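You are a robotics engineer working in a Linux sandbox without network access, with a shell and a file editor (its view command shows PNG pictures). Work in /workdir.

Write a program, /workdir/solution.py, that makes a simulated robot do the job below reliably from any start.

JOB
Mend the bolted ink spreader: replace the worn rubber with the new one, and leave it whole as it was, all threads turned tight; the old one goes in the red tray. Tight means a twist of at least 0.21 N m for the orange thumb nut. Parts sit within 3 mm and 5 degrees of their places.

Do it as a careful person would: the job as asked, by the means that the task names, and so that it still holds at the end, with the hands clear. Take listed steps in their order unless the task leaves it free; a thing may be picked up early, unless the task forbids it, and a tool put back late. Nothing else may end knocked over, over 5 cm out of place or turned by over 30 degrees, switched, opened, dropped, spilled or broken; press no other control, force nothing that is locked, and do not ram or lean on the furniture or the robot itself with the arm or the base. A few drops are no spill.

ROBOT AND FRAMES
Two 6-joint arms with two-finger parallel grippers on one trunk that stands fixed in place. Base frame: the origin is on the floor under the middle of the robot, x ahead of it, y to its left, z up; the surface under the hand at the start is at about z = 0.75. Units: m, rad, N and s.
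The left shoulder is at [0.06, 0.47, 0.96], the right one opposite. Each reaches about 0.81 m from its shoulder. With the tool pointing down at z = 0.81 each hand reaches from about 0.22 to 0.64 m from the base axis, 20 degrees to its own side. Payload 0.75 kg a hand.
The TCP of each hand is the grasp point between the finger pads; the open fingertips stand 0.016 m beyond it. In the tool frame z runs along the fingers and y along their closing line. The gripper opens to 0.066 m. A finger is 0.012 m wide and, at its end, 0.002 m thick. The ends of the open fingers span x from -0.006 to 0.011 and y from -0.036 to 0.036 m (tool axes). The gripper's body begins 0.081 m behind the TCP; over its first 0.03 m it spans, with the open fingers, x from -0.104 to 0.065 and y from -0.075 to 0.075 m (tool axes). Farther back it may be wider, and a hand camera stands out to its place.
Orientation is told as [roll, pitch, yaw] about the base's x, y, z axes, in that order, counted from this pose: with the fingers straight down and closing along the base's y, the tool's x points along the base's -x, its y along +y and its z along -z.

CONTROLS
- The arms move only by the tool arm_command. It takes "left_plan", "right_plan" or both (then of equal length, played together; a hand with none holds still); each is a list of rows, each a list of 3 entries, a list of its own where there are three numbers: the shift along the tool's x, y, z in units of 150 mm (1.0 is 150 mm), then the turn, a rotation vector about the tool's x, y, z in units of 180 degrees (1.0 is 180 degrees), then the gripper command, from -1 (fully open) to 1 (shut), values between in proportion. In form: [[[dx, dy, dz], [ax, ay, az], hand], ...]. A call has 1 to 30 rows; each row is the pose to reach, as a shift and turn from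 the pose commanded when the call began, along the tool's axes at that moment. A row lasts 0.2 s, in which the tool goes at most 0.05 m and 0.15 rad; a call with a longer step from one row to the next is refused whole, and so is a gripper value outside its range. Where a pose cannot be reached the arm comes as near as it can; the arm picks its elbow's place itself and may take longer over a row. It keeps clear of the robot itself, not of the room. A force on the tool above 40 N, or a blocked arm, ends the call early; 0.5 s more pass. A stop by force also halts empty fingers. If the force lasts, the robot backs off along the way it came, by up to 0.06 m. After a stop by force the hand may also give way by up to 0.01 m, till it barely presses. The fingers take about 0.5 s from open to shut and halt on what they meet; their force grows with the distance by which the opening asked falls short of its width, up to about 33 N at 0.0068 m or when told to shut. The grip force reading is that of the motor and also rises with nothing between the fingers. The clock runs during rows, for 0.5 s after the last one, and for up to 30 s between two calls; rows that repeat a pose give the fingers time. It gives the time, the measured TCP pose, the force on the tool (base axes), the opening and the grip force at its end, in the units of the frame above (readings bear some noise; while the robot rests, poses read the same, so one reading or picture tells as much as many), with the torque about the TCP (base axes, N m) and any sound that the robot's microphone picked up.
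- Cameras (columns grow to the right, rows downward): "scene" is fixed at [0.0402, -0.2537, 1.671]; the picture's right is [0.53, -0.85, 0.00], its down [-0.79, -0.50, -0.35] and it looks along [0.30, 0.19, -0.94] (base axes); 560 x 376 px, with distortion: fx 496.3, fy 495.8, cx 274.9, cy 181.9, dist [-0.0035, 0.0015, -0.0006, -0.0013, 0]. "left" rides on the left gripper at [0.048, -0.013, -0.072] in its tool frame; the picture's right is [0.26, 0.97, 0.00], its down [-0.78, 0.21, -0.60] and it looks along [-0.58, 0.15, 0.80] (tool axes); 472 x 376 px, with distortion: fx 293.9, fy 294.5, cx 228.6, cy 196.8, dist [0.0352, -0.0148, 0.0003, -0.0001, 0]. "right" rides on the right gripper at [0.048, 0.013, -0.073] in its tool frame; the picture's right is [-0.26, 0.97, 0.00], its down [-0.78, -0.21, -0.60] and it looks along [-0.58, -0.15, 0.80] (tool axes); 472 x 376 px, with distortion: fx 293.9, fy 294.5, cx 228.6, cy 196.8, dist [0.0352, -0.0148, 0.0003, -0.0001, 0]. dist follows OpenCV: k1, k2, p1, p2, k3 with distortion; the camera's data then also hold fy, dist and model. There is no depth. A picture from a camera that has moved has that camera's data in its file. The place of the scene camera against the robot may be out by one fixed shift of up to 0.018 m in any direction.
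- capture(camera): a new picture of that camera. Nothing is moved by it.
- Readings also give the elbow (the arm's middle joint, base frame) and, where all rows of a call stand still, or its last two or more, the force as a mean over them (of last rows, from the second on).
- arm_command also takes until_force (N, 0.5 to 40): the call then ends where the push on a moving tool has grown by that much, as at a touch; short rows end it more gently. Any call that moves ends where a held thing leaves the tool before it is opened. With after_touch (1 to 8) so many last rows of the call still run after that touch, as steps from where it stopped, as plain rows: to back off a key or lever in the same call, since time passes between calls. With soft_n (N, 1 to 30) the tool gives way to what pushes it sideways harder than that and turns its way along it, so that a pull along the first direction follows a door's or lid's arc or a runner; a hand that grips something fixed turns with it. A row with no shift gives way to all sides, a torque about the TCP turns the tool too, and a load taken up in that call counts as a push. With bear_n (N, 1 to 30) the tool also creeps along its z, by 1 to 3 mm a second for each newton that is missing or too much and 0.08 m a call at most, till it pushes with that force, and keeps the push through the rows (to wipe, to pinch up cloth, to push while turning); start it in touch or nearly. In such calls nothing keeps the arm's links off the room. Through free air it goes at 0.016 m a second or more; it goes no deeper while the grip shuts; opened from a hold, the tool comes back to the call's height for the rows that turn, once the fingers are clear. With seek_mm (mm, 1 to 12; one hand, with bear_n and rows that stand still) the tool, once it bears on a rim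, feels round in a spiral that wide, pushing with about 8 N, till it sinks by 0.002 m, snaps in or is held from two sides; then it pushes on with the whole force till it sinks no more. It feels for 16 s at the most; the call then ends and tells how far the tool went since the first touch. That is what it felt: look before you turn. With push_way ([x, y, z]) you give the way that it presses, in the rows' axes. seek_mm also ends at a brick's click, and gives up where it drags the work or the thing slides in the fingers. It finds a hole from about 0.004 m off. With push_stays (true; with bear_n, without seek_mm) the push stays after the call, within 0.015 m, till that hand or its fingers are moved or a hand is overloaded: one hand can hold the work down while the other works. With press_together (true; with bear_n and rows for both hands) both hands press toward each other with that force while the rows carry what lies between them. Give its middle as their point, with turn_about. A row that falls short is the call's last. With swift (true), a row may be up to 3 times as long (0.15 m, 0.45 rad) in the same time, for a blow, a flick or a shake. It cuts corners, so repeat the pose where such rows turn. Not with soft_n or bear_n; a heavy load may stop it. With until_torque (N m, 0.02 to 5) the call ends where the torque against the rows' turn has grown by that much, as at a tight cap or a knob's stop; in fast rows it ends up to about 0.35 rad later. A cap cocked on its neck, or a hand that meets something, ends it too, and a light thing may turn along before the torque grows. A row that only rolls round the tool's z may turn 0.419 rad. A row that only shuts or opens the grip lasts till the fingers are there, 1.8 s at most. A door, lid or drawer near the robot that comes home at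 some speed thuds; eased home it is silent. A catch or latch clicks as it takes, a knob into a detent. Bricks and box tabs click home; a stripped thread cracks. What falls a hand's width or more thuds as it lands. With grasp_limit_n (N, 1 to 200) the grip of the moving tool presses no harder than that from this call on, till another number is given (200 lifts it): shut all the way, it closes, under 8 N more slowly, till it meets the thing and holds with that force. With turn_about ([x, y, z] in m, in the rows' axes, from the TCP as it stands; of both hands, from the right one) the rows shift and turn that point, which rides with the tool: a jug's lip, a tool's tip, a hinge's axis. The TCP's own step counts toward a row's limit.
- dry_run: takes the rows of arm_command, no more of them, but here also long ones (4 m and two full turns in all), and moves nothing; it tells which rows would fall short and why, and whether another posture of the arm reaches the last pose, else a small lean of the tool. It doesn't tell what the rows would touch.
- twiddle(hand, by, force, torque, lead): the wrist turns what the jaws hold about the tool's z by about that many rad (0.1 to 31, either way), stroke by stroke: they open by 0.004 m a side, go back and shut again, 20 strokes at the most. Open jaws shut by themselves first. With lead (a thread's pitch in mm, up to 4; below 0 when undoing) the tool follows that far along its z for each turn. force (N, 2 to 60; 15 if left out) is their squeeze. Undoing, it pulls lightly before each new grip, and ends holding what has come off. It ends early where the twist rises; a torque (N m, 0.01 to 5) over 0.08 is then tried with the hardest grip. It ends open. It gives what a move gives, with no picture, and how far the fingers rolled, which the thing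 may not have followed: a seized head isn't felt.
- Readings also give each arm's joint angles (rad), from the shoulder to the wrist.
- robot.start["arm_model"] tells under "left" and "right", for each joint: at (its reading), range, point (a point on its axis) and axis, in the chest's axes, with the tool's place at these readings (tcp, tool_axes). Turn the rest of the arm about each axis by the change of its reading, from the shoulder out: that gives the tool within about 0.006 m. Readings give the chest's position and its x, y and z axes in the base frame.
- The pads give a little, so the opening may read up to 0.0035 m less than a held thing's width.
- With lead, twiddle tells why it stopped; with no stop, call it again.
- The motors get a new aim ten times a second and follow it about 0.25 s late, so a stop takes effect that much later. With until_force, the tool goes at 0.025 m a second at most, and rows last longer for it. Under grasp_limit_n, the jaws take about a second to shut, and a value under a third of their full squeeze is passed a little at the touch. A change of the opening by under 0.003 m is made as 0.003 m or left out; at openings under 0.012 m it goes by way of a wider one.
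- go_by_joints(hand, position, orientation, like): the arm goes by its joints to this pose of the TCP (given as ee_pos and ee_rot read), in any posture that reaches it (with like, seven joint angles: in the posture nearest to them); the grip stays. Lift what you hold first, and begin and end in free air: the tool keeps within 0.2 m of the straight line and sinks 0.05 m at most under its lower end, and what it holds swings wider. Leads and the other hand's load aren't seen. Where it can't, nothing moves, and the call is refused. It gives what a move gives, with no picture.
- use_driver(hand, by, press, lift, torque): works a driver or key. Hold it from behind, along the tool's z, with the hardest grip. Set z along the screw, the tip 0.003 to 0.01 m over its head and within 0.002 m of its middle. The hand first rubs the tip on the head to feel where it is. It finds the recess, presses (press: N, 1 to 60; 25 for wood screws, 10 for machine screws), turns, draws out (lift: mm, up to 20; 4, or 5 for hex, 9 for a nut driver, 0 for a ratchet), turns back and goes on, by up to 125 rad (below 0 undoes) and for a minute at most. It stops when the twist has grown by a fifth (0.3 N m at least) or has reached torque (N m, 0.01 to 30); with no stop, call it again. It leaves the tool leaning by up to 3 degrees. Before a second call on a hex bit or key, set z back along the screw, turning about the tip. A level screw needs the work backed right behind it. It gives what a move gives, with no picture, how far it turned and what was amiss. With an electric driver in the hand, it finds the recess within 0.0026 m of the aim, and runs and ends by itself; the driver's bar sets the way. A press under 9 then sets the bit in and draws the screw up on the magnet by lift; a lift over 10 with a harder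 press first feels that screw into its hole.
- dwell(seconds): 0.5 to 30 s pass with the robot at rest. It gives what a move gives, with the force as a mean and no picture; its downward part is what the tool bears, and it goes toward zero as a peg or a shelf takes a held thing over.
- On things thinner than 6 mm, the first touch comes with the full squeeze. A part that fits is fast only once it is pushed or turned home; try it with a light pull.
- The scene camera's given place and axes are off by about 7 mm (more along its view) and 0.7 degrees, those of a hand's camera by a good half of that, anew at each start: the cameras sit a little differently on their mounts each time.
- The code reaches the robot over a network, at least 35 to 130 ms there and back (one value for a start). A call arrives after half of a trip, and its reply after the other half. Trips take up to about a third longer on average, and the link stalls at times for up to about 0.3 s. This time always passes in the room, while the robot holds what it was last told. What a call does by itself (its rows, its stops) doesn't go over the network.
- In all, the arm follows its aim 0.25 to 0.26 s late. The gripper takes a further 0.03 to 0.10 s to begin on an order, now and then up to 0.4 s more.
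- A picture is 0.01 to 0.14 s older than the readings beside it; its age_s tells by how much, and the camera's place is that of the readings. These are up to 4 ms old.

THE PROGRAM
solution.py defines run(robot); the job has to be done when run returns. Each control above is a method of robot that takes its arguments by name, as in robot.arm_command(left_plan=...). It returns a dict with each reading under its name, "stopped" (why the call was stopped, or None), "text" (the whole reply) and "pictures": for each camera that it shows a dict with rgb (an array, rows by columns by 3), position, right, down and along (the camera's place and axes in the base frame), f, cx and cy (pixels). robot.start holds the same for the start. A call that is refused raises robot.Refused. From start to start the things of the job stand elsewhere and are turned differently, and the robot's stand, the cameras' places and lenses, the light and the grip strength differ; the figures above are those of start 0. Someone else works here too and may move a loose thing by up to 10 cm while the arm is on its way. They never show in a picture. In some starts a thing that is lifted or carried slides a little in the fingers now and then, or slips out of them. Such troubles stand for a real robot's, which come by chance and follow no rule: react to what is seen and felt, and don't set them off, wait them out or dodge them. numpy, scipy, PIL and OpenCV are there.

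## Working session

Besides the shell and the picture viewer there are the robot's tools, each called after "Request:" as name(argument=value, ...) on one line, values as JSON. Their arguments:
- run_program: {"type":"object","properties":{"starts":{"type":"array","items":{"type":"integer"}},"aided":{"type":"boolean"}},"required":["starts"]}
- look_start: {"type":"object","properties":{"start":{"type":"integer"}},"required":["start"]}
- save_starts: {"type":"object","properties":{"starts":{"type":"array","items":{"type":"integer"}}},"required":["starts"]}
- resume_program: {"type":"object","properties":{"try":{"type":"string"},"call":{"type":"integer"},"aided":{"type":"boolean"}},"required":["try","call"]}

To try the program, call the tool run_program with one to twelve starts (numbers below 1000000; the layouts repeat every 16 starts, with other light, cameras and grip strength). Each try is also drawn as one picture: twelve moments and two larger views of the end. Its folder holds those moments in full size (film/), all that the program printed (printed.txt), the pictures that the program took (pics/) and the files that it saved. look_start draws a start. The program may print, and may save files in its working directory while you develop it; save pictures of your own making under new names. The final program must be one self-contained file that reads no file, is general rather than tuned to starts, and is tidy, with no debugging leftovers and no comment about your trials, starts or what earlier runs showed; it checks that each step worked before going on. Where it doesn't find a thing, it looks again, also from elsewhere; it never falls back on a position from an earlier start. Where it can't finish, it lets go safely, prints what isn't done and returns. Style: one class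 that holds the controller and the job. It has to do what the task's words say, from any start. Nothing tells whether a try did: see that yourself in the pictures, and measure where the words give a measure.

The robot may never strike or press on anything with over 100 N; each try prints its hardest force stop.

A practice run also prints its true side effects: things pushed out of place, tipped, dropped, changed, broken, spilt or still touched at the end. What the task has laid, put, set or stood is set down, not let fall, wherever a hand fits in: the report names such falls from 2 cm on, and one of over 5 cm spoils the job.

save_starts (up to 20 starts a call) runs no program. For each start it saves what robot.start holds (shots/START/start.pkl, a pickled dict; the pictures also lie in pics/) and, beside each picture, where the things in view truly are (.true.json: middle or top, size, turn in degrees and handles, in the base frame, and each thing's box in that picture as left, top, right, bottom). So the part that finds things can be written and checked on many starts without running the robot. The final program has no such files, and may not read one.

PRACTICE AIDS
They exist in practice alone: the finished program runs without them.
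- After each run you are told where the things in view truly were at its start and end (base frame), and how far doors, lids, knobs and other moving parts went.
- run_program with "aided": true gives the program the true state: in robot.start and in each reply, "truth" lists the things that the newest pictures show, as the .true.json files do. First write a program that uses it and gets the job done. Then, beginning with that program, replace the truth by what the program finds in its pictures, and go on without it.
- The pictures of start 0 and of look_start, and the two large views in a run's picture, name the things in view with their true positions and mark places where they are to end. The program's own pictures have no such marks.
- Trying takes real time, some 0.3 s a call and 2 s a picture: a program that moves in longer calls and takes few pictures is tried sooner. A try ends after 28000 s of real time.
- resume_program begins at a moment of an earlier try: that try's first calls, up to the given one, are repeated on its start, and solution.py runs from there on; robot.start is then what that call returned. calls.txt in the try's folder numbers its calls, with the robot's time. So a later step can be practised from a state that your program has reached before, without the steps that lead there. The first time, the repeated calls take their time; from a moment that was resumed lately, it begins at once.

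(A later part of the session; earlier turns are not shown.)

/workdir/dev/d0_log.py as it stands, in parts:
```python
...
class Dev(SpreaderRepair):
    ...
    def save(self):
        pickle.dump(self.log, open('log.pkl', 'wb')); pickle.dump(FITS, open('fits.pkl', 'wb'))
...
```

Request:
run_program(starts=[100,101,102,103,104,105,106,107,108,109,110,111], aided=false)

```text
start 100: the program ran to its end; ended at 614 s after 324 calls; force stops 0; side effects: none; picture: runs/023_start100/film.png
truly, at the start (base frame, m): new rubber middle [0.337, 0.268, 0.769], turned -141.0 degrees; clamp bar middle [0.405, -0.01, 0.789], turned -90.0 degrees; orange thumb nut middle [0.405, -0.01, 0.802], turned -90.0 degrees; worn rubber middle [0.394, -0.01, 0.779], turned -90.0 degrees; red tray top [0.369, -0.204, 0.754], turned -87.0 degrees; red tray middle [0.369, -0.204, 0.764], turned -87.0 degrees; spares board middle [0.38, 0.27, 0.758], turned -87.0 degrees; spreader handle middle [0.436, -0.01, 0.783], turned -90.0 degrees; spreader jig middle [0.425, -0.01, 0.762], turned -90.0 degrees; spreader leaflet middle [0.615, -0.043, 0.883], turned -88.0 degrees; foam offcut middle [0.635, 0.244, 0.752], its own corners [[0.558, 0.325, 0.752], [0.545, 0.182, 0.752], [0.709, 0.187, 0.752], [0.726, 0.284, 0.752]], 100% lying open; cloth scrap middle [0.526, 0.408, 0.751], its own corners [[0.499, 0.454, 0.751], [0.504, 0.391, 0.751], [0.543, 0.364, 0.751], [0.563, 0.424, 0.751]], 100% lying open; flowered cloth middle [0.643, 0.312, 0.753], its own corners [[0.535, 0.425, 0.753], [0.525, 0.222, 0.751], [0.739, 0.28, 0.756], [0.715, 0.372, 0.752]], 100% lying open
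truly, at the end (base frame, m): new rubber middle [0.394, -0.009, 0.779], turned -91.0 degrees; clamp bar middle [0.406, -0.01, 0.789], turned -91.0 degrees; orange thumb nut middle [0.405, -0.009, 0.802], turned -39.0 degrees; worn rubber middle [0.369, -0.204, 0.758], turned -176.0 degrees; red tray top [0.37, -0.203, 0.754], turned -87.0 degrees; cardboard sheet middle [0.375, -0.59, 0.752], turned -90.0 degrees; rubber band middle [0.459, -0.431, 0.751], turned -90.0 degrees; masking tape wad middle [0.432, -0.565, 0.758], turned -115.0 degrees; spares board middle [0.38, 0.27, 0.758], turned -87.0 degrees; rubber band middle [0.48, -0.505, 0.754], turned -90.0 degrees; rubber band middle [0.482, -0.501, 0.752], turned -90.0 degrees; rubber band middle [0.489, -0.5, 0.755], turned -90.0 degrees; rubber band middle [0.488, -0.499, 0.751], turned -90.0 degrees; cord offcut middle [0.511, -0.432, 0.752]; bottle cap middle [0.554, -0.603, 0.89], turned -162.0 degrees; cardboard disc middle [0.483, -0.56, 0.751], turned -90.0 degrees
The spreader is mended and the worn rubber lies in the red tray.

start 101: the program ran to its end; ended at 597 s after 325 calls; force stops 0; side effects: none; picture: runs/023_start101/film.png
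truly, at the start (base frame, m): new rubber middle [0.456, 0.138, 0.768], turned 10.0 degrees; clamp bar middle [0.405, -0.11, 0.789], turned -90.0 degrees; orange thumb nut middle [0.405, -0.11, 0.802], turned -90.0 degrees; worn rubber middle [0.394, -0.11, 0.779], turned -90.0 degrees; red tray top [0.401, -0.307, 0.754], turned -98.0 degrees; spares board middle [0.391, 0.188, 0.758], turned -87.0 degrees; spreader handle middle [0.436, -0.11, 0.783], turned -90.0 degrees; spreader jig middle [0.425, -0.11, 0.762], turned -90.0 degrees; spreader leaflet middle [0.635, -0.14, 0.883], turned -90.0 degrees; foam offcut middle [0.635, 0.144, 0.752], its own corners [[0.558, 0.225, 0.752], [0.545, 0.082, 0.752], [0.709, 0.087, 0.752], [0.726, 0.184, 0.752]], 100% lying open; red tray middle [0.401, -0.307, 0.764], turned -98.0 degrees; flowered cloth middle [0.643, 0.211, 0.753], its own corners [[0.535, 0.325, 0.753], [0.525, 0.122, 0.751], [0.739, 0.18, 0.756], [0.715, 0.272, 0.752]], 100% lying open; cloth scrap middle [0.526, 0.308, 0.751], its own corners [[0.499, 0.354, 0.751], [0.504, 0.291, 0.751], [0.543, 0.264, 0.751], [0.563, 0.324, 0.751]], 100% lying open
truly, at the end (base frame, m): new rubber middle [0.394, -0.11, 0.779], turned -91.0 degrees; clamp bar middle [0.405, -0.11, 0.789], turned -91.0 degrees; worn rubber middle [0.397, -0.308, 0.758], turned -7.0 degrees; red tray top [0.401, -0.307, 0.754], turned -98.0 degrees; red tray middle [0.401, -0.307, 0.764], turned -98.0 degrees; rubber band middle [0.458, -0.531, 0.751], turned -90.0 degrees; spares board middle [0.391, 0.188, 0.758], turned -87.0 degrees; rubber band middle [0.48, -0.605, 0.754], turned -90.0 degrees; rubber band middle [0.482, -0.601, 0.752], turned -90.0 degrees; rubber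 band middle [0.489, -0.6, 0.755], turned -90.0 degrees; rubber band middle [0.488, -0.599, 0.751], turned -90.0 degrees; masking tape wad middle [0.432, -0.665, 0.758], turned -115.0 degrees; cardboard sheet middle [0.375, -0.69, 0.752], turned -90.0 degrees; cardboard disc middle [0.483, -0.66, 0.751], turned -90.0 degrees; cardboard disc middle [0.522, -0.635, 0.751], turned -90.0 degrees; bottle cap middle [0.556, -0.641, 0.785], turned -90.0 degrees
The spreader is mended and the worn rubber lies in the red tray.

start 102: the program ran to its end; ended at 581 s after 315 calls; force stops 0; side effects: none; picture: runs/023_start102/film.png
truly, at the start (base frame, m): new rubber middle [0.343, 0.328, 0.771], turned -124.0 degrees; clamp bar middle [0.355, 0.04, 0.789], turned -90.0 degrees; orange thumb nut middle [0.355, 0.04, 0.802], turned -90.0 degrees; worn rubber middle [0.344, 0.04, 0.779], turned -90.0 degrees; red tray top [0.33, -0.185, 0.754], turned -81.0 degrees; red tray middle [0.33, -0.185, 0.764], turned -81.0 degrees; spreader handle middle [0.386, 0.04, 0.783], turned -90.0 degrees; spreader jig middle [0.375, 0.04, 0.762], turned -90.0 degrees; spreader leaflet middle [0.585, 0.01, 0.883], turned -90.0 degrees; spares board middle [0.352, 0.289, 0.758], turned -88.0 degrees; rubber band middle [0.408, -0.381, 0.751], turned -90.0 degrees; cord offcut middle [0.461, -0.382, 0.752]; rubber band middle [0.439, -0.45, 0.755], turned -90.0 degrees; rubber band middle [0.438, -0.449, 0.751], turned -90.0 degrees; rubber band middle [0.432, -0.451, 0.752], turned -90.0 degrees; rubber band middle [0.43, -0.455, 0.754], turned -90.0 degrees
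truly, at the end (base frame, m): new rubber middle [0.345, 0.041, 0.779], turned -91.0 degrees; clamp bar middle [0.355, 0.041, 0.789], turned -91.0 degrees; orange thumb nut middle [0.355, 0.041, 0.802], turned -127.0 degrees; worn rubber middle [0.327, -0.185, 0.758], turned -171.0 degrees; red tray top [0.33, -0.184, 0.754], turned -81.0 degrees; bottle cap middle [0.504, -0.553, 0.89], turned -162.0 degrees; masking tape wad middle [0.382, -0.515, 0.758], turned -115.0 degrees; cardboard sheet middle [0.325, -0.54, 0.752], turned -90.0 degrees; rubber band middle [0.408, -0.381, 0.751], turned -90.0 degrees; rubber band middle [0.43, -0.455, 0.754], turned -90.0 degrees; rubber band middle [0.432, -0.451, 0.752], turned -90.0 degrees; rubber band middle [0.439, -0.45, 0.755], turned -90.0 degrees; rubber band middle [0.438, -0.449, 0.751], turned -90.0 degrees; jar lid middle [0.514, -0.426, 0.813], turned -90.0 degrees; spares board middle [0.352, 0.289, 0.758], turned -88.0 degrees; cardboard disc middle [0.433, -0.51, 0.751], turned -90.0 degrees
The spreader is mended and the worn rubber lies in the red tray.

start 103: the program ran to its end; ended at 629 s after 344 calls; force stops 0; side effects: none; picture: runs/023_start103/film.png
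truly, at the start (base frame, m): new rubber middle [0.396, 0.272, 0.77], turned 68.0 degrees; clamp bar middle [0.455, 0.04, 0.789], turned -90.0 degrees; orange thumb nut middle [0.455, 0.04, 0.802], turned -90.0 degrees; worn rubber middle [0.444, 0.04, 0.779], turned -90.0 degrees; red tray top [0.436, -0.19, 0.754], turned -72.0 degrees; red tray middle [0.436, -0.19, 0.764], turned -72.0 degrees; spreader handle middle [0.486, 0.04, 0.783], turned -90.0 degrees; spreader jig middle [0.475, 0.04, 0.762], turned -90.0 degrees; spares board middle [0.436, 0.278, 0.758], turned -91.0 degrees; spreader leaflet middle [0.685, 0.01, 0.883], turned -90.0 degrees; jar lid middle [0.614, -0.426, 0.813], turned -90.0 degrees; rubber band middle [0.532, -0.451, 0.752], turned -90.0 degrees
truly, at the end (base frame, m): new rubber middle [0.445, 0.04, 0.779], turned -91.0 degrees; clamp bar middle [0.455, 0.04, 0.789], turned -91.0 degrees; orange thumb nut middle [0.455, 0.04, 0.802], turned -101.0 degrees; worn rubber middle [0.437, -0.187, 0.758], turned -162.0 degrees; cardboard sheet middle [0.425, -0.54, 0.752], turned -90.0 degrees; masking tape wad middle [0.482, -0.515, 0.758], turned -115.0 degrees; spares board middle [0.436, 0.278, 0.758], turned -91.0 degrees; rubber band middle [0.508, -0.381, 0.751], turned -90.0 degrees; rubber band middle [0.53, -0.455, 0.754], turned -90.0 degrees; rubber band middle [0.532, -0.451, 0.752], turned -90.0 degrees; rubber band middle [0.539, -0.45, 0.755], turned -90.0 degrees; rubber band middle [0.538, -0.449, 0.751], turned -90.0 degrees; cardboard disc middle [0.533, -0.51, 0.751], turned -90.0 degrees; cord offcut middle [0.561, -0.382, 0.752]; jar lid middle [0.614, -0.426, 0.813], turned -90.0 degrees; cloth scrap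 middle [0.576, 0.458, 0.751], its own corners [[0.549, 0.504, 0.751], [0.554, 0.441, 0.751], [0.593, 0.414, 0.751], [0.613, 0.474, 0.751]], 100% lying open
Mishap: the left arm was stopped: stopped in row 4 (left hand): the held thing left the tool; the commanded pose is now the measured one
Mishap: the thumb nut does not go over the posts
The spreader is mended and the worn rubber lies in the red tray.

start 104: the program ran to its end; ended at 589 s after 320 calls; force stops 0; side effects: none; picture: runs/023_start104/film.png
truly, at the start (base frame, m): new rubber middle [0.323, 0.341, 0.771], turned 98.0 degrees; clamp bar middle [0.405, 0.04, 0.789], turned -90.0 degrees; orange thumb nut middle [0.405, 0.04, 0.802], turned -90.0 degrees; worn rubber middle [0.394, 0.04, 0.779], turned -90.0 degrees; red tray top [0.37, -0.206, 0.754], turned -83.0 degrees; red tray middle [0.37, -0.206, 0.764], turned -83.0 degrees; spreader handle middle [0.436, 0.04, 0.783], turned -90.0 degrees; spreader jig middle [0.425, 0.04, 0.762], turned -90.0 degrees; spreader leaflet middle [0.635, 0.01, 0.883], turned -90.0 degrees; rubber band middle [0.458, -0.381, 0.751], turned -90.0 degrees; cord offcut middle [0.511, -0.382, 0.752]; spares board middle [0.405, 0.306, 0.758], turned -91.0 degrees; jar lid middle [0.564, -0.426, 0.813], turned -90.0 degrees; pigment jar middle [0.564, -0.426, 0.784], turned -90.0 degrees; rubber band middle [0.489, -0.45, 0.755], turned -90.0 degrees; rubber band middle [0.488, -0.449, 0.751], turned -90.0 degrees
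truly, at the end (base frame, m): new rubber middle [0.394, 0.042, 0.779], turned -91.0 degrees; clamp bar middle [0.405, 0.041, 0.789], turned -90.0 degrees; orange thumb nut middle [0.405, 0.041, 0.802], turned -82.0 degrees; worn rubber middle [0.37, -0.206, 0.758], turned -173.0 degrees; red tray top [0.37, -0.206, 0.754], turned -83.0 degrees; cardboard sheet middle [0.375, -0.54, 0.752], turned -90.0 degrees; masking tape wad middle [0.432, -0.515, 0.758], turned -115.0 degrees; spares board middle [0.405, 0.306, 0.758], turned -91.0 degrees; rubber band middle [0.458, -0.381, 0.751], turned -90.0 degrees; bottle cap middle [0.554, -0.553, 0.89], turned -162.0 degrees; rubber band middle [0.48, -0.455, 0.754], turned -90.0 degrees; rubber band middle [0.482, -0.451, 0.752], turned -90.0 degrees; rubber band middle [0.489, -0.45, 0.755], turned -90.0 degrees; rubber band middle [0.488, -0.449, 0.751], turned -90.0 degrees; cardboard disc middle [0.483, -0.51, 0.751], turned -90.0 degrees; jar lid middle [0.564, -0.426, 0.813], turned -90.0 degrees
Mishap: the thumb nut has moved
The spreader is mended and the worn rubber lies in the red tray.

start 105: the program ran to its end; ended at 542 s after 312 calls; force stops 0; side effects: none; picture: runs/023_start105/film.png
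truly, at the start (base frame, m): new rubber middle [0.424, 0.117, 0.77], turned -163.0 degrees; clamp bar middle [0.405, -0.11, 0.789], turned -90.0 degrees; orange thumb nut middle [0.405, -0.11, 0.802], turned -90.0 degrees; worn rubber middle [0.394, -0.11, 0.779], turned -90.0 degrees; red tray top [0.376, -0.343, 0.754], turned -102.0 degrees; spares board middle [0.375, 0.127, 0.758], turned -91.0 degrees; spreader handle middle [0.436, -0.11, 0.783], turned -90.0 degrees; spreader jig middle [0.425, -0.11, 0.762], turned -90.0 degrees; spreader leaflet middle [0.627, -0.145, 0.883], turned -89.0 degrees; foam offcut middle [0.635, 0.144, 0.752], its own corners [[0.558, 0.225, 0.752], [0.545, 0.082, 0.752], [0.709, 0.087, 0.752], [0.726, 0.184, 0.752]], 100% lying open; red tray middle [0.376, -0.343, 0.764], turned -102.0 degrees; flowered cloth middle [0.643, 0.212, 0.753], its own corners [[0.535, 0.325, 0.753], [0.525, 0.122, 0.751], [0.739, 0.18, 0.756], [0.715, 0.272, 0.752]], 100% lying open; cloth scrap middle [0.526, 0.308, 0.751], its own corners [[0.499, 0.354, 0.751], [0.504, 0.291, 0.751], [0.543, 0.264, 0.751], [0.563, 0.324, 0.751]], 100% lying open
truly, at the end (base frame, m): new rubber middle [0.395, -0.11, 0.779], turned -91.0 degrees; clamp bar middle [0.404, -0.111, 0.789], turned -91.0 degrees; worn rubber middle [0.376, -0.343, 0.758], turned -12.0 degrees; red tray top [0.376, -0.343, 0.754], turned -102.0 degrees; red tray middle [0.376, -0.343, 0.764], turned -102.0 degrees; rubber band middle [0.459, -0.531, 0.751], turned -90.0 degrees; rubber band middle [0.48, -0.605, 0.754], turned -90.0 degrees; rubber band middle [0.482, -0.601, 0.752], turned -90.0 degrees; rubber band middle [0.489, -0.6, 0.755], turned -90.0 degrees; rubber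 band middle [0.488, -0.599, 0.751], turned -90.0 degrees; masking tape wad middle [0.432, -0.665, 0.758], turned -115.0 degrees; cardboard sheet middle [0.375, -0.69, 0.752], turned -90.0 degrees; cardboard disc middle [0.483, -0.66, 0.751], turned -90.0 degrees; cardboard disc middle [0.522, -0.635, 0.751], turned -90.0 degrees; bottle cap middle [0.556, -0.641, 0.785], turned -90.0 degrees; small bottle middle [0.556, -0.641, 0.77], turned -90.0 degrees
The spreader is mended and the worn rubber lies in the red tray.

start 106: the program ran to its end; ended at 617 s after 341 calls; force stops 0; side effects: none; picture: runs/023_start106/film.png
truly, at the start (base frame, m): new rubber middle [0.483, 0.18, 0.771], turned 169.0 degrees; clamp bar middle [0.455, -0.16, 0.789], turned -90.0 degrees; orange thumb nut middle [0.455, -0.16, 0.802], turned -90.0 degrees; worn rubber middle [0.444, -0.16, 0.779], turned -90.0 degrees; red tray top [0.435, -0.389, 0.754], turned -89.0 degrees; spares board middle [0.457, 0.102, 0.758], turned -91.0 degrees; spreader handle middle [0.486, -0.16, 0.783], turned -90.0 degrees; spreader jig middle [0.475, -0.16, 0.762], turned -90.0 degrees; red tray middle [0.435, -0.389, 0.764], turned -89.0 degrees; cloth scrap middle [0.576, 0.258, 0.751], its own corners [[0.549, 0.304, 0.751], [0.554, 0.241, 0.751], [0.593, 0.214, 0.751], [0.613, 0.274, 0.751]], 100% lying open; foam offcut middle [0.685, 0.094, 0.752], its own corners [[0.608, 0.175, 0.752], [0.595, 0.032, 0.752], [0.759, 0.037, 0.752], [0.776, 0.134, 0.752]], 100% lying open; flowered cloth middle [0.693, 0.161, 0.753], its own corners [[0.585, 0.275, 0.753], [0.575, 0.072, 0.751], [0.789, 0.13, 0.756], [0.765, 0.222, 0.752]], 100% lying open; spreader leaflet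 middle [0.685, -0.19, 0.883], turned -90.0 degrees
truly, at the end (base frame, m): new rubber middle [0.444, -0.16, 0.779], turned -91.0 degrees; clamp bar middle [0.455, -0.16, 0.789], turned -91.0 degrees; orange thumb nut middle [0.455, -0.16, 0.802], turned -90.0 degrees; worn rubber middle [0.434, -0.389, 0.758], turned 1.0 degrees; red tray top [0.435, -0.389, 0.754], turned -89.0 degrees; red tray middle [0.435, -0.389, 0.764], turned -89.0 degrees; rubber band middle [0.508, -0.581, 0.751], turned -90.0 degrees; cord offcut middle [0.561, -0.582, 0.752]; rubber band middle [0.53, -0.655, 0.754], turned -90.0 degrees; rubber band middle [0.532, -0.651, 0.752], turned -90.0 degrees; rubber band middle [0.539, -0.65, 0.755], turned -90.0 degrees; rubber band middle [0.538, -0.649, 0.751], turned -90.0 degrees; jar lid middle [0.614, -0.626, 0.813], turned -90.0 degrees; masking tape wad middle [0.482, -0.715, 0.758], turned -115.0 degrees; cardboard sheet middle [0.425, -0.74, 0.752], turned -90.0 degrees; spreader handle middle [0.486, -0.16, 0.783], turned -91.0 degrees
Mishap: the thumb nut binds before it is down
The spreader is mended and the worn rubber lies in the red tray.

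start 107: the program ran to its end; ended at 593 s after 326 calls; force stops 0; side effects: none; picture: runs/023_start107/film.png
truly, at the start (base frame, m): new rubber middle [0.5, 0.145, 0.77], turned 110.0 degrees; clamp bar middle [0.455, -0.06, 0.789], turned -90.0 degrees; orange thumb nut middle [0.455, -0.06, 0.802], turned -90.0 degrees; worn rubber middle [0.444, -0.06, 0.779], turned -90.0 degrees; red tray top [0.461, -0.309, 0.754], turned -92.0 degrees; spreader handle middle [0.486, -0.06, 0.783], turned -90.0 degrees; spares board middle [0.44, 0.198, 0.758], turned -99.0 degrees; spreader jig middle [0.475, -0.06, 0.762], turned -90.0 degrees; red tray middle [0.461, -0.309, 0.764], turned -92.0 degrees; spreader leaflet middle [0.685, -0.09, 0.883], turned -90.0 degrees; rubber band middle [0.508, -0.481, 0.751], turned -90.0 degrees; foam offcut middle [0.685, 0.194, 0.752], its own corners [[0.608, 0.275, 0.752], [0.595, 0.132, 0.752], [0.759, 0.137, 0.752], [0.776, 0.234, 0.752]], 100% lying open; flowered cloth middle [0.693, 0.261, 0.753], its own corners [[0.585, 0.375, 0.753], [0.575, 0.172, 0.751], [0.789, 0.23, 0.756], [0.765, 0.322, 0.752]], 100% lying open; cloth scrap middle [0.576, 0.358, 0.751], its own corners [[0.549, 0.404, 0.751], [0.554, 0.341, 0.751], [0.593, 0.314, 0.751], [0.613, 0.374, 0.751]], 100% lying open; cord offcut middle [0.561, -0.482, 0.752]
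truly, at the end (base frame, m): new rubber middle [0.445, -0.059, 0.779], turned -91.0 degrees; clamp bar middle [0.456, -0.059, 0.789], turned -91.0 degrees; orange thumb nut middle [0.455, -0.06, 0.802], turned -82.0 degrees; worn rubber middle [0.46, -0.31, 0.758], turned -2.0 degrees; red tray top [0.461, -0.309, 0.754], turned -92.0 degrees; red tray middle [0.461, -0.309, 0.764], turned -92.0 degrees; rubber band middle [0.508, -0.481, 0.751], turned -90.0 degrees; cardboard sheet middle [0.425, -0.64, 0.752], turned -90.0 degrees; masking tape wad middle [0.482, -0.615, 0.758], turned -115.0 degrees; rubber band middle [0.53, -0.555, 0.754], turned -90.0 degrees; rubber band middle [0.532, -0.551, 0.752], turned -90.0 degrees; rubber band middle [0.539, -0.55, 0.755], turned -90.0 degrees; rubber band middle [0.538, -0.549, 0.751], turned -90.0 degrees; cord offcut middle [0.561, -0.482, 0.752]; spares board middle [0.44, 0.198, 0.758], turned -99.0 degrees; cardboard disc middle [0.533, -0.61, 0.751], turned -90.0 degrees
Mishap: the thumb nut does not go over the posts
The spreader is mended and the worn rubber lies in the red tray.

start 108: the program ran to its end; ended at 533 s after 286 calls; force stops 0; side effects: none; picture: runs/023_start108/film.png
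truly, at the start (base frame, m): new rubber middle [0.334, 0.3, 0.769], turned -63.0 degrees; clamp bar middle [0.355, -0.06, 0.789], turned -90.0 degrees; orange thumb nut middle [0.355, -0.06, 0.802], turned -90.0 degrees; worn rubber middle [0.344, -0.06, 0.779], turned -90.0 degrees; red tray top [0.315, -0.275, 0.754], turned -88.0 degrees; red tray middle [0.315, -0.275, 0.764], turned -88.0 degrees; spreader handle middle [0.386, -0.06, 0.783], turned -90.0 degrees; spreader jig middle [0.375, -0.06, 0.762], turned -90.0 degrees; spares board middle [0.356, 0.199, 0.758], turned -94.0 degrees; spreader leaflet middle [0.585, -0.09, 0.883], turned -90.0 degrees; rubber band middle [0.408, -0.481, 0.751], turned -90.0 degrees; cord offcut middle [0.461, -0.482, 0.752]; jar lid middle [0.514, -0.526, 0.813], turned -90.0 degrees; foam offcut middle [0.585, 0.194, 0.752], its own corners [[0.508, 0.275, 0.752], [0.495, 0.132, 0.752], [0.659, 0.137, 0.752], [0.676, 0.234, 0.752]], 100% lying open; pigment jar middle [0.514, -0.526, 0.784], turned -90.0 degrees; flowered cloth middle [0.593, 0.262, 0.753], its own corners [[0.485, 0.375, 0.753], [0.475, 0.172, 0.751], [0.689, 0.23, 0.756], [0.665, 0.322, 0.752]], 100% lying open
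truly, at the end (base frame, m): new rubber middle [0.344, -0.061, 0.779], turned -90.0 degrees; clamp bar middle [0.355, -0.061, 0.789], turned -90.0 degrees; orange thumb nut middle [0.355, -0.06, 0.802], turned -97.0 degrees; worn rubber middle [0.315, -0.274, 0.758], turned -178.0 degrees; red tray top [0.315, -0.274, 0.754], turned -88.0 degrees; rubber band middle [0.408, -0.481, 0.751], turned -90.0 degrees; red tray middle [0.315, -0.274, 0.764], turned -88.0 degrees; jar lid middle [0.514, -0.526, 0.813], turned -90.0 degrees; cord offcut middle [0.461, -0.482, 0.752]; rubber band middle [0.43, -0.555, 0.754], turned -90.0 degrees; rubber band middle [0.432, -0.551, 0.752], turned -90.0 degrees; rubber band middle [0.439, -0.55, 0.755], turned -90.0 degrees; rubber band middle [0.438, -0.549, 0.751], turned -90.0 degrees; masking tape wad middle [0.382, -0.615, 0.758], turned -115.0 degrees; cloth scrap middle [0.476, 0.358, 0.751], its own corners [[0.449, 0.404, 0.751], [0.454, 0.341, 0.751], [0.493, 0.314, 0.751], [0.513, 0.374, 0.751]], 100% lying open; bottle cap middle [0.504, -0.653, 0.89], turned -162.0 degrees
The spreader is mended and the worn rubber lies in the red tray.

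start 109: the program ran to its end; ended at 536 s after 301 calls; force stops 0; side effects: none; picture: runs/023_start109/film.png
truly, at the start (base frame, m): new rubber middle [0.388, 0.134, 0.763], turned -21.0 degrees; clamp bar middle [0.405, -0.16, 0.789], turned -90.0 degrees; orange thumb nut middle [0.405, -0.16, 0.802], turned -90.0 degrees; worn rubber middle [0.394, -0.16, 0.779], turned -90.0 degrees; red tray top [0.372, -0.39, 0.754], turned -87.0 degrees; red tray middle [0.372, -0.39, 0.764], turned -87.0 degrees; spares board middle [0.39, 0.103, 0.758], turned -94.0 degrees; spreader leaflet middle [0.618, -0.211, 0.883], turned -90.0 degrees; spreader handle middle [0.436, -0.16, 0.783], turned -90.0 degrees; spreader jig middle [0.425, -0.16, 0.762], turned -90.0 degrees; rubber band middle [0.459, -0.581, 0.751], turned -90.0 degrees; cord offcut middle [0.511, -0.582, 0.752]; jar lid middle [0.564, -0.626, 0.813], turned -90.0 degrees; pigment jar middle [0.564, -0.626, 0.784], turned -90.0 degrees; rubber band middle [0.489, -0.65, 0.755], turned -90.0 degrees; rubber band middle [0.488, -0.649, 0.751], turned -90.0 degrees
truly, at the end (base frame, m): new rubber middle [0.394, -0.16, 0.779], turned -91.0 degrees; clamp bar middle [0.405, -0.161, 0.789], turned -91.0 degrees; orange thumb nut middle [0.405, -0.16, 0.802], turned -109.0 degrees; worn rubber middle [0.372, -0.388, 0.758], turned 3.0 degrees; red tray top [0.372, -0.39, 0.754], turned -87.0 degrees; red tray middle [0.372, -0.39, 0.764], turned -87.0 degrees; rubber band middle [0.459, -0.581, 0.751], turned -90.0 degrees; cord offcut middle [0.511, -0.582, 0.752]; jar lid middle [0.564, -0.626, 0.813], turned -90.0 degrees; rubber band middle [0.48, -0.655,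 0.754], turned -90.0 degrees; rubber band middle [0.482, -0.651, 0.752], turned -90.0 degrees; rubber band middle [0.489, -0.65, 0.755], turned -90.0 degrees; rubber band middle [0.488, -0.649, 0.751], turned -90.0 degrees; spreader handle middle [0.436, -0.16, 0.783], turned -91.0 degrees; spreader jig middle [0.425, -0.16, 0.762], turned -90.0 degrees; cloth scrap middle [0.526, 0.258, 0.751], its own corners [[0.499, 0.304, 0.751], [0.504, 0.241, 0.751], [0.543, 0.214, 0.751], [0.563, 0.274, 0.751]], 100% lying open
The spreader is mended and the worn rubber lies in the red tray.

start 110: the program ran to its end; ended at 553 s after 302 calls; force stops 0; side effects: none; picture: runs/023_start110/film.png
truly, at the start (base frame, m): new rubber middle [0.294, 0.218, 0.765], turned -118.0 degrees; clamp bar middle [0.355, -0.16, 0.789], turned -90.0 degrees; orange thumb nut middle [0.355, -0.16, 0.802], turned -90.0 degrees; worn rubber middle [0.344, -0.16, 0.779], turned -90.0 degrees; red tray top [0.337, -0.359, 0.754], turned -92.0 degrees; red tray middle [0.337, -0.359, 0.764], turned -92.0 degrees; spares board middle [0.349, 0.087, 0.758], turned -93.0 degrees; rubber band middle [0.409, -0.581, 0.751], turned -90.0 degrees; spreader handle middle [0.386, -0.16, 0.783], turned -90.0 degrees; spreader leaflet middle [0.57, -0.189, 0.883], turned -89.0 degrees; cord offcut middle [0.461, -0.582, 0.752]; spreader jig middle [0.375, -0.16, 0.762], turned -90.0 degrees; jar lid middle [0.514, -0.626, 0.813], turned -90.0 degrees; rubber band middle [0.439, -0.65, 0.755], turned -90.0 degrees; rubber band middle [0.438, -0.649, 0.751], turned -90.0 degrees; rubber band middle [0.432, -0.651, 0.752], turned -90.0 degrees
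truly, at the end (base frame, m): new rubber middle [0.344, -0.16, 0.779], turned -91.0 degrees; clamp bar middle [0.356, -0.16, 0.789], turned -91.0 degrees; orange thumb nut middle [0.355, -0.16, 0.802], turned -80.0 degrees; worn rubber middle [0.34, -0.358, 0.758], turned -2.0 degrees; red tray top [0.337, -0.359, 0.754], turned -92.0 degrees; red tray middle [0.337, -0.359, 0.764], turned -92.0 degrees; rubber band middle [0.409, -0.581, 0.751], turned -90.0 degrees; cord offcut middle [0.461, -0.582, 0.752]; jar lid middle [0.514, -0.626, 0.813], turned -90.0 degrees; rubber band middle [0.439, -0.65, 0.755], turned -90.0 degrees; rubber band middle [0.43, -0.655, 0.754], turned -90.0 degrees; rubber band middle [0.432, -0.651, 0.752], turned -90.0 degrees; rubber band middle [0.438, -0.649, 0.751], turned -90.0 degrees; cloth scrap middle [0.476, 0.258, 0.751], its own corners [[0.449, 0.304, 0.751], [0.454, 0.241, 0.751], [0.493, 0.214, 0.751], [0.513, 0.274, 0.751]], 100% lying open; pigment jar middle [0.514, -0.626, 0.784], turned -90.0 degrees; spreader handle middle [0.386, -0.16, 0.783], turned -91.0 degrees
The spreader is mended and the worn rubber lies in the red tray.

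start 111: the program ran to its end; ended at 662 s after 344 calls; force stops 0; side effects: none; picture: runs/023_start111/film.png
truly, at the start (base frame, m): new rubber middle [0.391, 0.273, 0.771], turned -111.0 degrees; clamp bar middle [0.405, -0.01, 0.789], turned -90.0 degrees; orange thumb nut middle [0.405, -0.01, 0.802], turned -90.0 degrees; worn rubber middle [0.394, -0.01, 0.779], turned -90.0 degrees; red tray top [0.389, -0.211, 0.754], turned -89.0 degrees; spares board middle [0.41, 0.25, 0.758], turned -92.0 degrees; spreader handle middle [0.436, -0.01, 0.783], turned -90.0 degrees; spreader jig middle [0.425, -0.01, 0.762], turned -90.0 degrees; red tray middle [0.389, -0.211, 0.764], turned -89.0 degrees; foam offcut middle [0.635, 0.244, 0.752], its own corners [[0.558, 0.325, 0.752], [0.545, 0.182, 0.752], [0.709, 0.187, 0.752], [0.726, 0.284, 0.752]], 100% lying open; flowered cloth middle [0.643, 0.312, 0.753], its own corners [[0.535, 0.425, 0.753], [0.525, 0.222, 0.751], [0.739, 0.28, 0.756], [0.715, 0.372, 0.752]], 100% lying open; cloth scrap middle [0.526, 0.408, 0.751], its own corners [[0.499, 0.454, 0.751], [0.504, 0.391, 0.751], [0.543, 0.364, 0.751], [0.563, 0.424, 0.751]], 100% lying open; spreader leaflet middle [0.635, -0.04, 0.883], turned -90.0 degrees
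truly, at the end (base frame, m): new rubber middle [0.394, -0.009, 0.779], turned -90.0 degrees; clamp bar middle [0.406, -0.009, 0.789], turned -91.0 degrees; worn rubber middle [0.389, -0.208, 0.758], turned -179.0 degrees; red tray top [0.389, -0.211, 0.754], turned -89.0 degrees; rubber band middle [0.459, -0.431, 0.751], turned -90.0 degrees; cardboard sheet middle [0.375, -0.59, 0.752], turned -90.0 degrees; masking tape wad middle [0.432, -0.565, 0.758], turned -115.0 degrees; cord offcut middle [0.511, -0.432, 0.752]; spares board middle [0.41, 0.25, 0.758], turned -92.0 degrees; jar lid middle [0.564, -0.476, 0.813], turned -90.0 degrees; cardboard disc middle [0.483, -0.56, 0.751], turned -90.0 degrees; red tray middle [0.389, -0.211, 0.764], turned -89.0 degrees; pigment jar middle [0.564, -0.476, 0.784], turned -90.0 degrees; rubber band middle [0.486, -0.613, 0.752], turned -90.0 degrees; ink bottle middle [0.554, -0.603, 0.822], turned -162.0 degrees; rubber band middle [0.495, -0.617, 0.751], turned -90.0 degrees
Mishap: the thumb nut does not go over the posts
The spreader is mended and the worn rubber lies in the red tray.
```

```bash
cd /workdir; ls runs/023_start101/pics | tail -6; ls runs/023_start101/film; python3 - <<'EOF'
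from PIL import Image, ImageDraw
import glob
ims=[]
for s in range(100,112):
    p=sorted(glob.glob(f'runs/023_start{s}/pics/*.png'))[-1]
    im=Image.open(p).convert('RGB'); ImageDraw.Draw(im).text((4,4),f'{s} {p.split("/")[-1]}',fill=(255,255,0)); ims.append(im)
W,H=ims[0].size
sh=Image.new('RGB',(W*4,H*3))
for i,im in enumerate(ims): sh.paste(im,((i%4)*W,(i//4)*H))
sh.save('v/a.png')
EOF
```

```text
340_right.json
340_right.png
363_right.json
363_right.png
365_right.json
365_right.png
00_0s.png
01_41s.png
02_68s.png
03_97s.png
04_126s.png
05_162s.png
06_206s.png
07_261s.png
08_327s.png
09_407s.png
10_504s.png
11_597s.png
```

View /workdir/v/a.png

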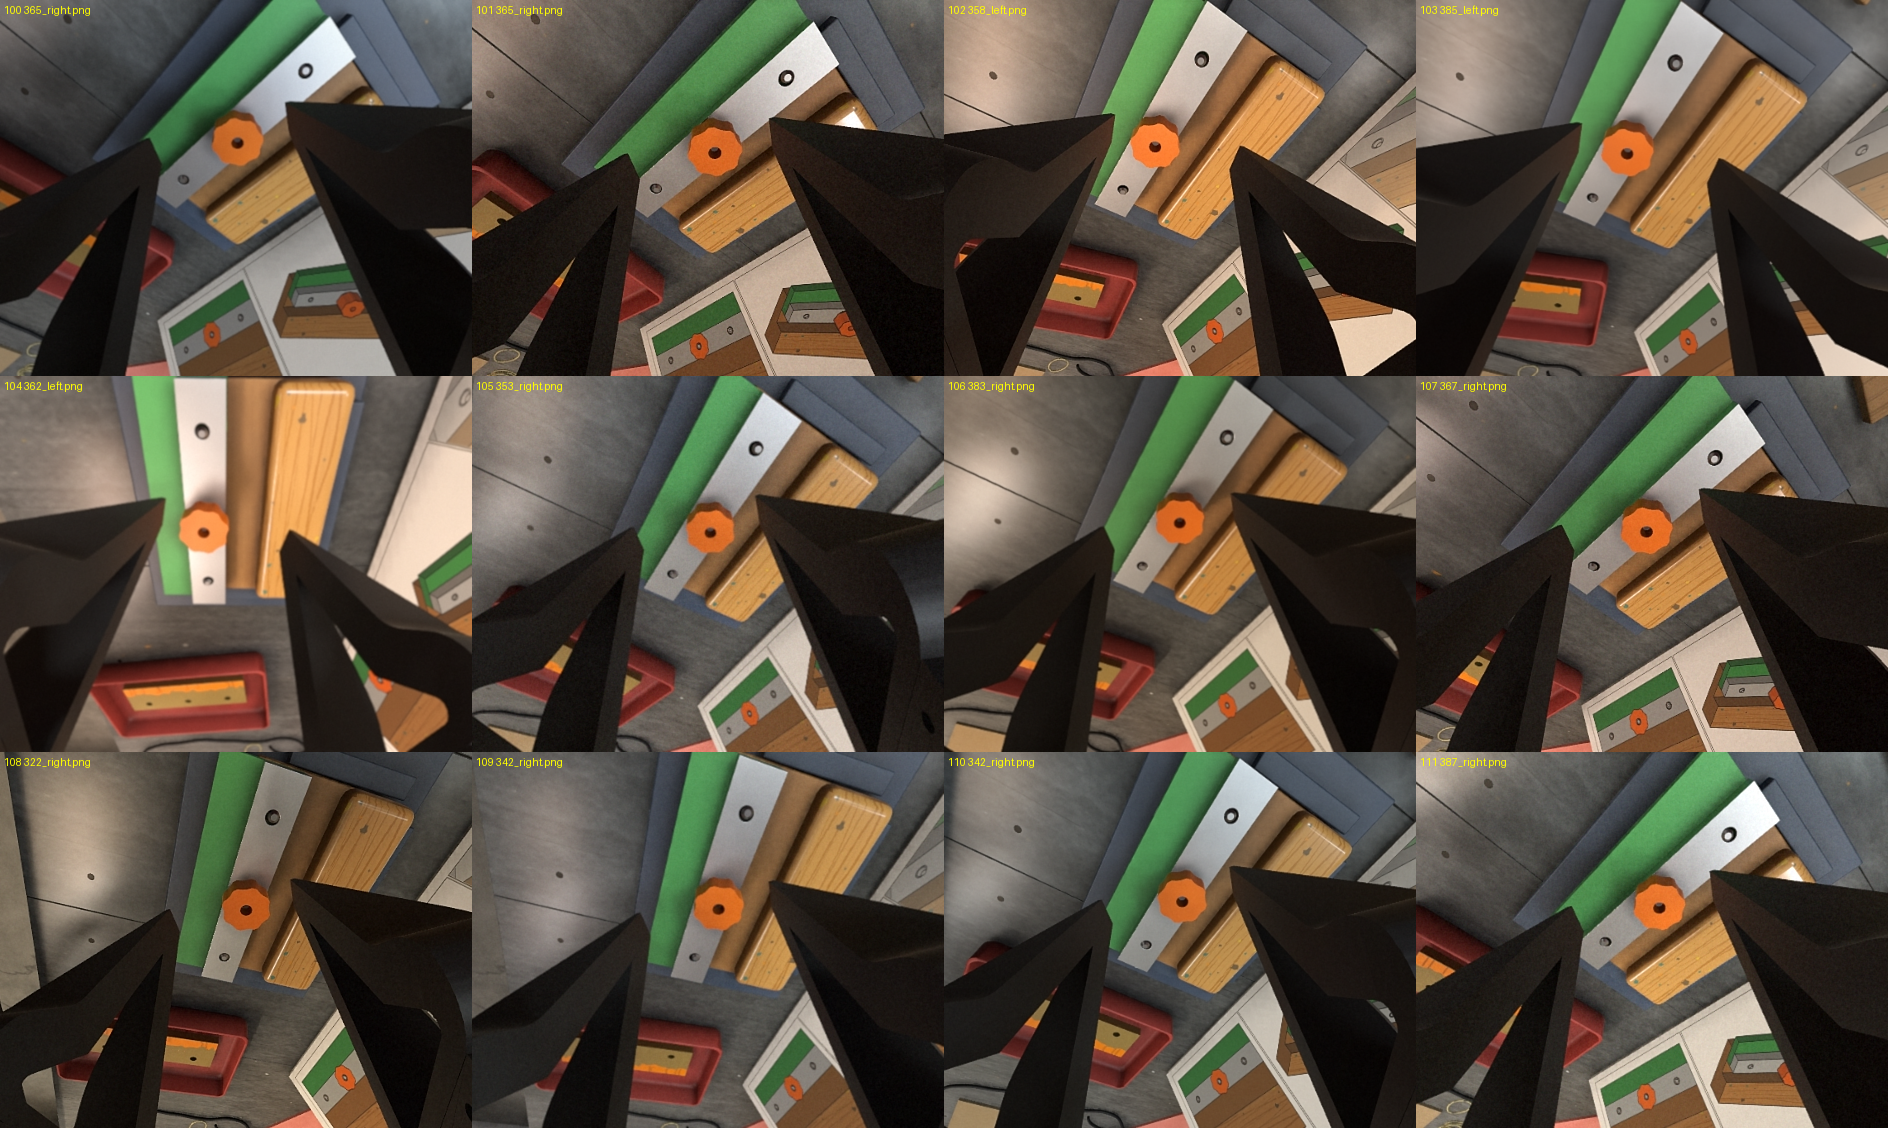

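View /workdir/runs/023_start101/film.png

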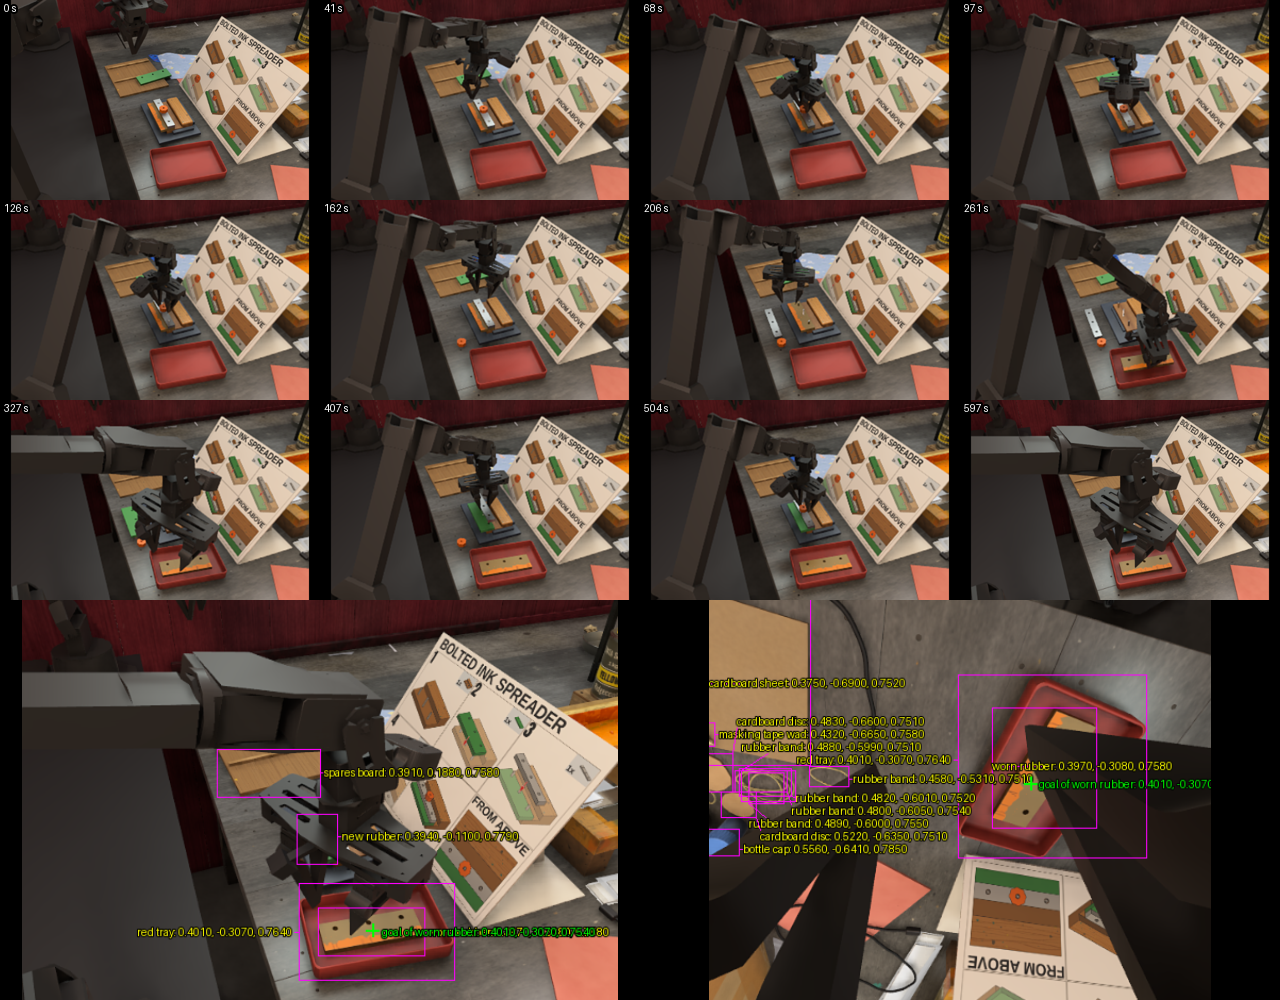

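```bash
cd /workdir; cp solution.py bak/final_023.py; cat runs/023_start103/printed.txt; sed -n 1,3p runs/023_start106/calls.txt; ls runs/023_start106/pics | grep png | tr '\n' ' '; echo; ls runs/023_start103/pics | grep png | tr '\n' ' '; echo; for r in runs/017_* runs/021_* runs/016_*; do echo -n "$r: free "; grep "roll 5.50 None" $r/dev.txt | sed 's/.*M \[\(.*\)\] w.*/\1/' | awk '{printf "%s ",$3}'; echo -n " | last "; grep "roll 0.0[37]" $r/dev.txt | tail -6 | sed 's/.*M \[\(.*\)\] w.*/\1/' | awk '{printf "%s ",$3}'; echo; done
```

```text
Mishap: the left arm was stopped: stopped in row 4 (left hand): the held thing left the tool; the commanded pose is now the measured one
Mishap: the thumb nut does not go over the posts
The spreader is mended and the worn rubber lies in the red tray.
1 14.2 s arm_command
2 16.4 s arm_command
3 16.4 s capture
000_left.png 000_right.png 000_scene.png 004_left.png 007_left.png 009_left.png 013_right.png 016_right.png 020_right.png 024_right.png 076_right.png 081_right.png 088_right.png 090_right.png 094_right.png 102_right.png 112_right.png 114_right.png 121_right.png 125_right.png 130_right.png 132_right.png 140_right.png 153_right.png 156_right.png 163_right.png 165_right.png 169_left.png 171_left.png 179_left.png 182_left.png 184_left.png 192_left.png 195_right.png 198_right.png 205_right.png 208_right.png 212_right.png 230_right.png 232_right.png 234_right.png 238_right.png 242_right.png 244_right.png 265_right.png 268_right.png 272_right.png 279_right.png 282_right.png 284_right.png 295_right.png 298_right.png 320_right.png 325_right.png 355_right.png 381_right.png 383_right.png 
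000_left.png 000_right.png 000_scene.png 004_left.png 008_right.png 011_right.png 014_right.png 018_left.png 021_left.png 025_left.png 029_left.png 081_left.png 086_left.png 093_left.png 095_left.png 097_left.png 104_left.png 118_left.png 120_left.png 131_left.png 141_left.png 143_left.png 150_left.png 152_left.png 155_right.png 158_right.png 164_right.png 177_right.png 182_right.png 190_right.png 192_right.png 195_left.png 197_left.png 200_left.png 204_left.png 207_left.png 211_left.png 230_left.png 232_left.png 234_left.png 242_left.png 245_left.png 248_left.png 262_left.png 265_left.png 269_left.png 273_left.png 276_left.png 278_left.png 298_left.png 310_left.png 313_left.png 358_left.png 383_left.png 385_left.png 
runs/017_start17: free 0.01 0.01 -0.01 -0.01 0.05 0.01 0. 0.04 0.02 0.02  | last 0.33 0.19 0.18 0.09 0.25 0.34 
runs/017_start18: free -0.02 -0.01 0. 0.01 -0.01 0.04 0.03 0.02 0.05 0.04  | last 0.14 0.32 0.1 0.22 0.3 0.49 
runs/017_start19: free -0.01 0. 0.01 0.02 0. 0.03 -0.03 -0.01 0.06 0.03 0.03  | last 0.15 0.18 0.2 0.2 0.29 0.38 
runs/017_start20: free 0. -0.03 0.01 0.02 0. 0. 0.02 0.04 0.03 0.03 0.06 0.02  | last 0.15 0.14 0.16 0.25 0.1 0.32 
runs/017_start22: free -0.02 0.04 0. 0. 0.01 0.02 0.07 0.01 0. 0.02 0.04  | last 0.16 0.19 0.27 0.3 0.38 
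runs/017_start24: free 0. -0.01 0. 0. 0.03 0.01 0. 0.02 -0.01  | last 0.24 0.22 0.22 0.05 0.38 0.31 
runs/017_start25: free 0.01 0.04 0.07 0.06 0.03 0.03  | last 0.19 0.15 0.28 0.33 0.41 
runs/017_start26: free 0.01 0. 0.04 0.04 -0.06 0.03 0.03 0.04 0.05  | last 0.17 0.19 0.26 0.28 0.3 0.41 
runs/017_start27: free -0.01 0.01 0.02 0.01 0. 0.07 0. 0.03 0.04 0.04 0.01  | last 0.21 0.27 0.29 0.31 
runs/017_start28: free 0.01 0.04 0. -0.02 0. 0.08 0.06 0.03 0.04 0.03 0.07  | last 0.22 0.2 0.28 0.33 0.38 
runs/017_start29: free 0.02 0.01 0.01 0.02  | last 
runs/017_start31: free -0.02 -0.05 -0.01 -0.02 0.02 0.04 0.06 0.02 0.04 0.03  | last 0.24 0.21 0.26 0.35 0.44 0.45 
runs/021_start22: free -0.01 0.01 -0.07 -0.01 -0.02 0.03 0.02 0.05 0.03 0.05 -0.01 0.04  | last 0.17 0.21 0.24 0.25 0.24 0.39 
runs/021_start29: free 0.02 0. 0.06 0.06 0.07 0.04 0.03 0.01  | last 0.17 0.19 0.27 0.27 0.31 
runs/021_start34: free 0. 0.01 -0.01 0.04 0. 0.02 0.05 0.03 -0.01 0.08  | last 0.12 0.23 0.2 0.24 0.33 
runs/021_start38: free 0. -0.03 0.03 0. -0.02 0.02 0.01 -0.01 0.05 0.04 -0.01 0.03  | last 0.11 0.14 0.2 0.3 0.31 0.39 
runs/021_start39: free 0. -0.02  | last 
runs/021_start46: free 0.04 0.02 0.01 0.04 0.04 0.01 0.02 0. 0.03 0.  | last 0.18 0.15 0.21 0.27 0.36 0.42 
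runs/021_start59: free 0.03 0. -0.01 0.04 0. 0.01 0.02 -0.03 0.05 0.07  | last 0.38 
runs/021_start60: free -0.02 -0.04 -0.05 0.01 0.01 0.02 0.04 0.02 0.03  | last 0.15 0.19 0.11 0.16 0.25 0.39 
runs/021_start71: free 0.01 -0.02 0. -0.01 -0.02 0.03 0.03 0.02 0.05 0.05 0.06  | last 0.08 0.21 0.2 -0.01 0.24 0.42 
runs/021_start74: free 0.03 -0.02 -0.03 -0.03 0.02 0.05 0.07 0.02 0.07 0.06 0.05  | last 0.24 0.26 0.27 0.3 0.38 0.47 
runs/016_start16: free 0.03 0.03 0. 0.02 0.08 0.05 0.03 0.03 -0.01 0.  | last 0.19 0.18 0.27 0.26 0.29 0.32 
runs/016_start21: free -0.02 -0.03 0.03 0.01 0. 0.02 0.05 0.04 0.03 0.05  | last 0.11 0.1 0.23 0.1 0.3 0.35 
runs/016_start23: free 0.01 -0.02 -0.01 0.01 0.02 0.05 0.01 0.02 0.01 -0.01  | last 0.09 0.08 0.08 0.11 0.24 0.34 
runs/016_start30: free 0. -0.03 0.02 0.01 -0.01 -0.02 0. -0.02 0.01 0.03  | last 0.29 0.31 0.19 0.18 0.25 0.35 
```

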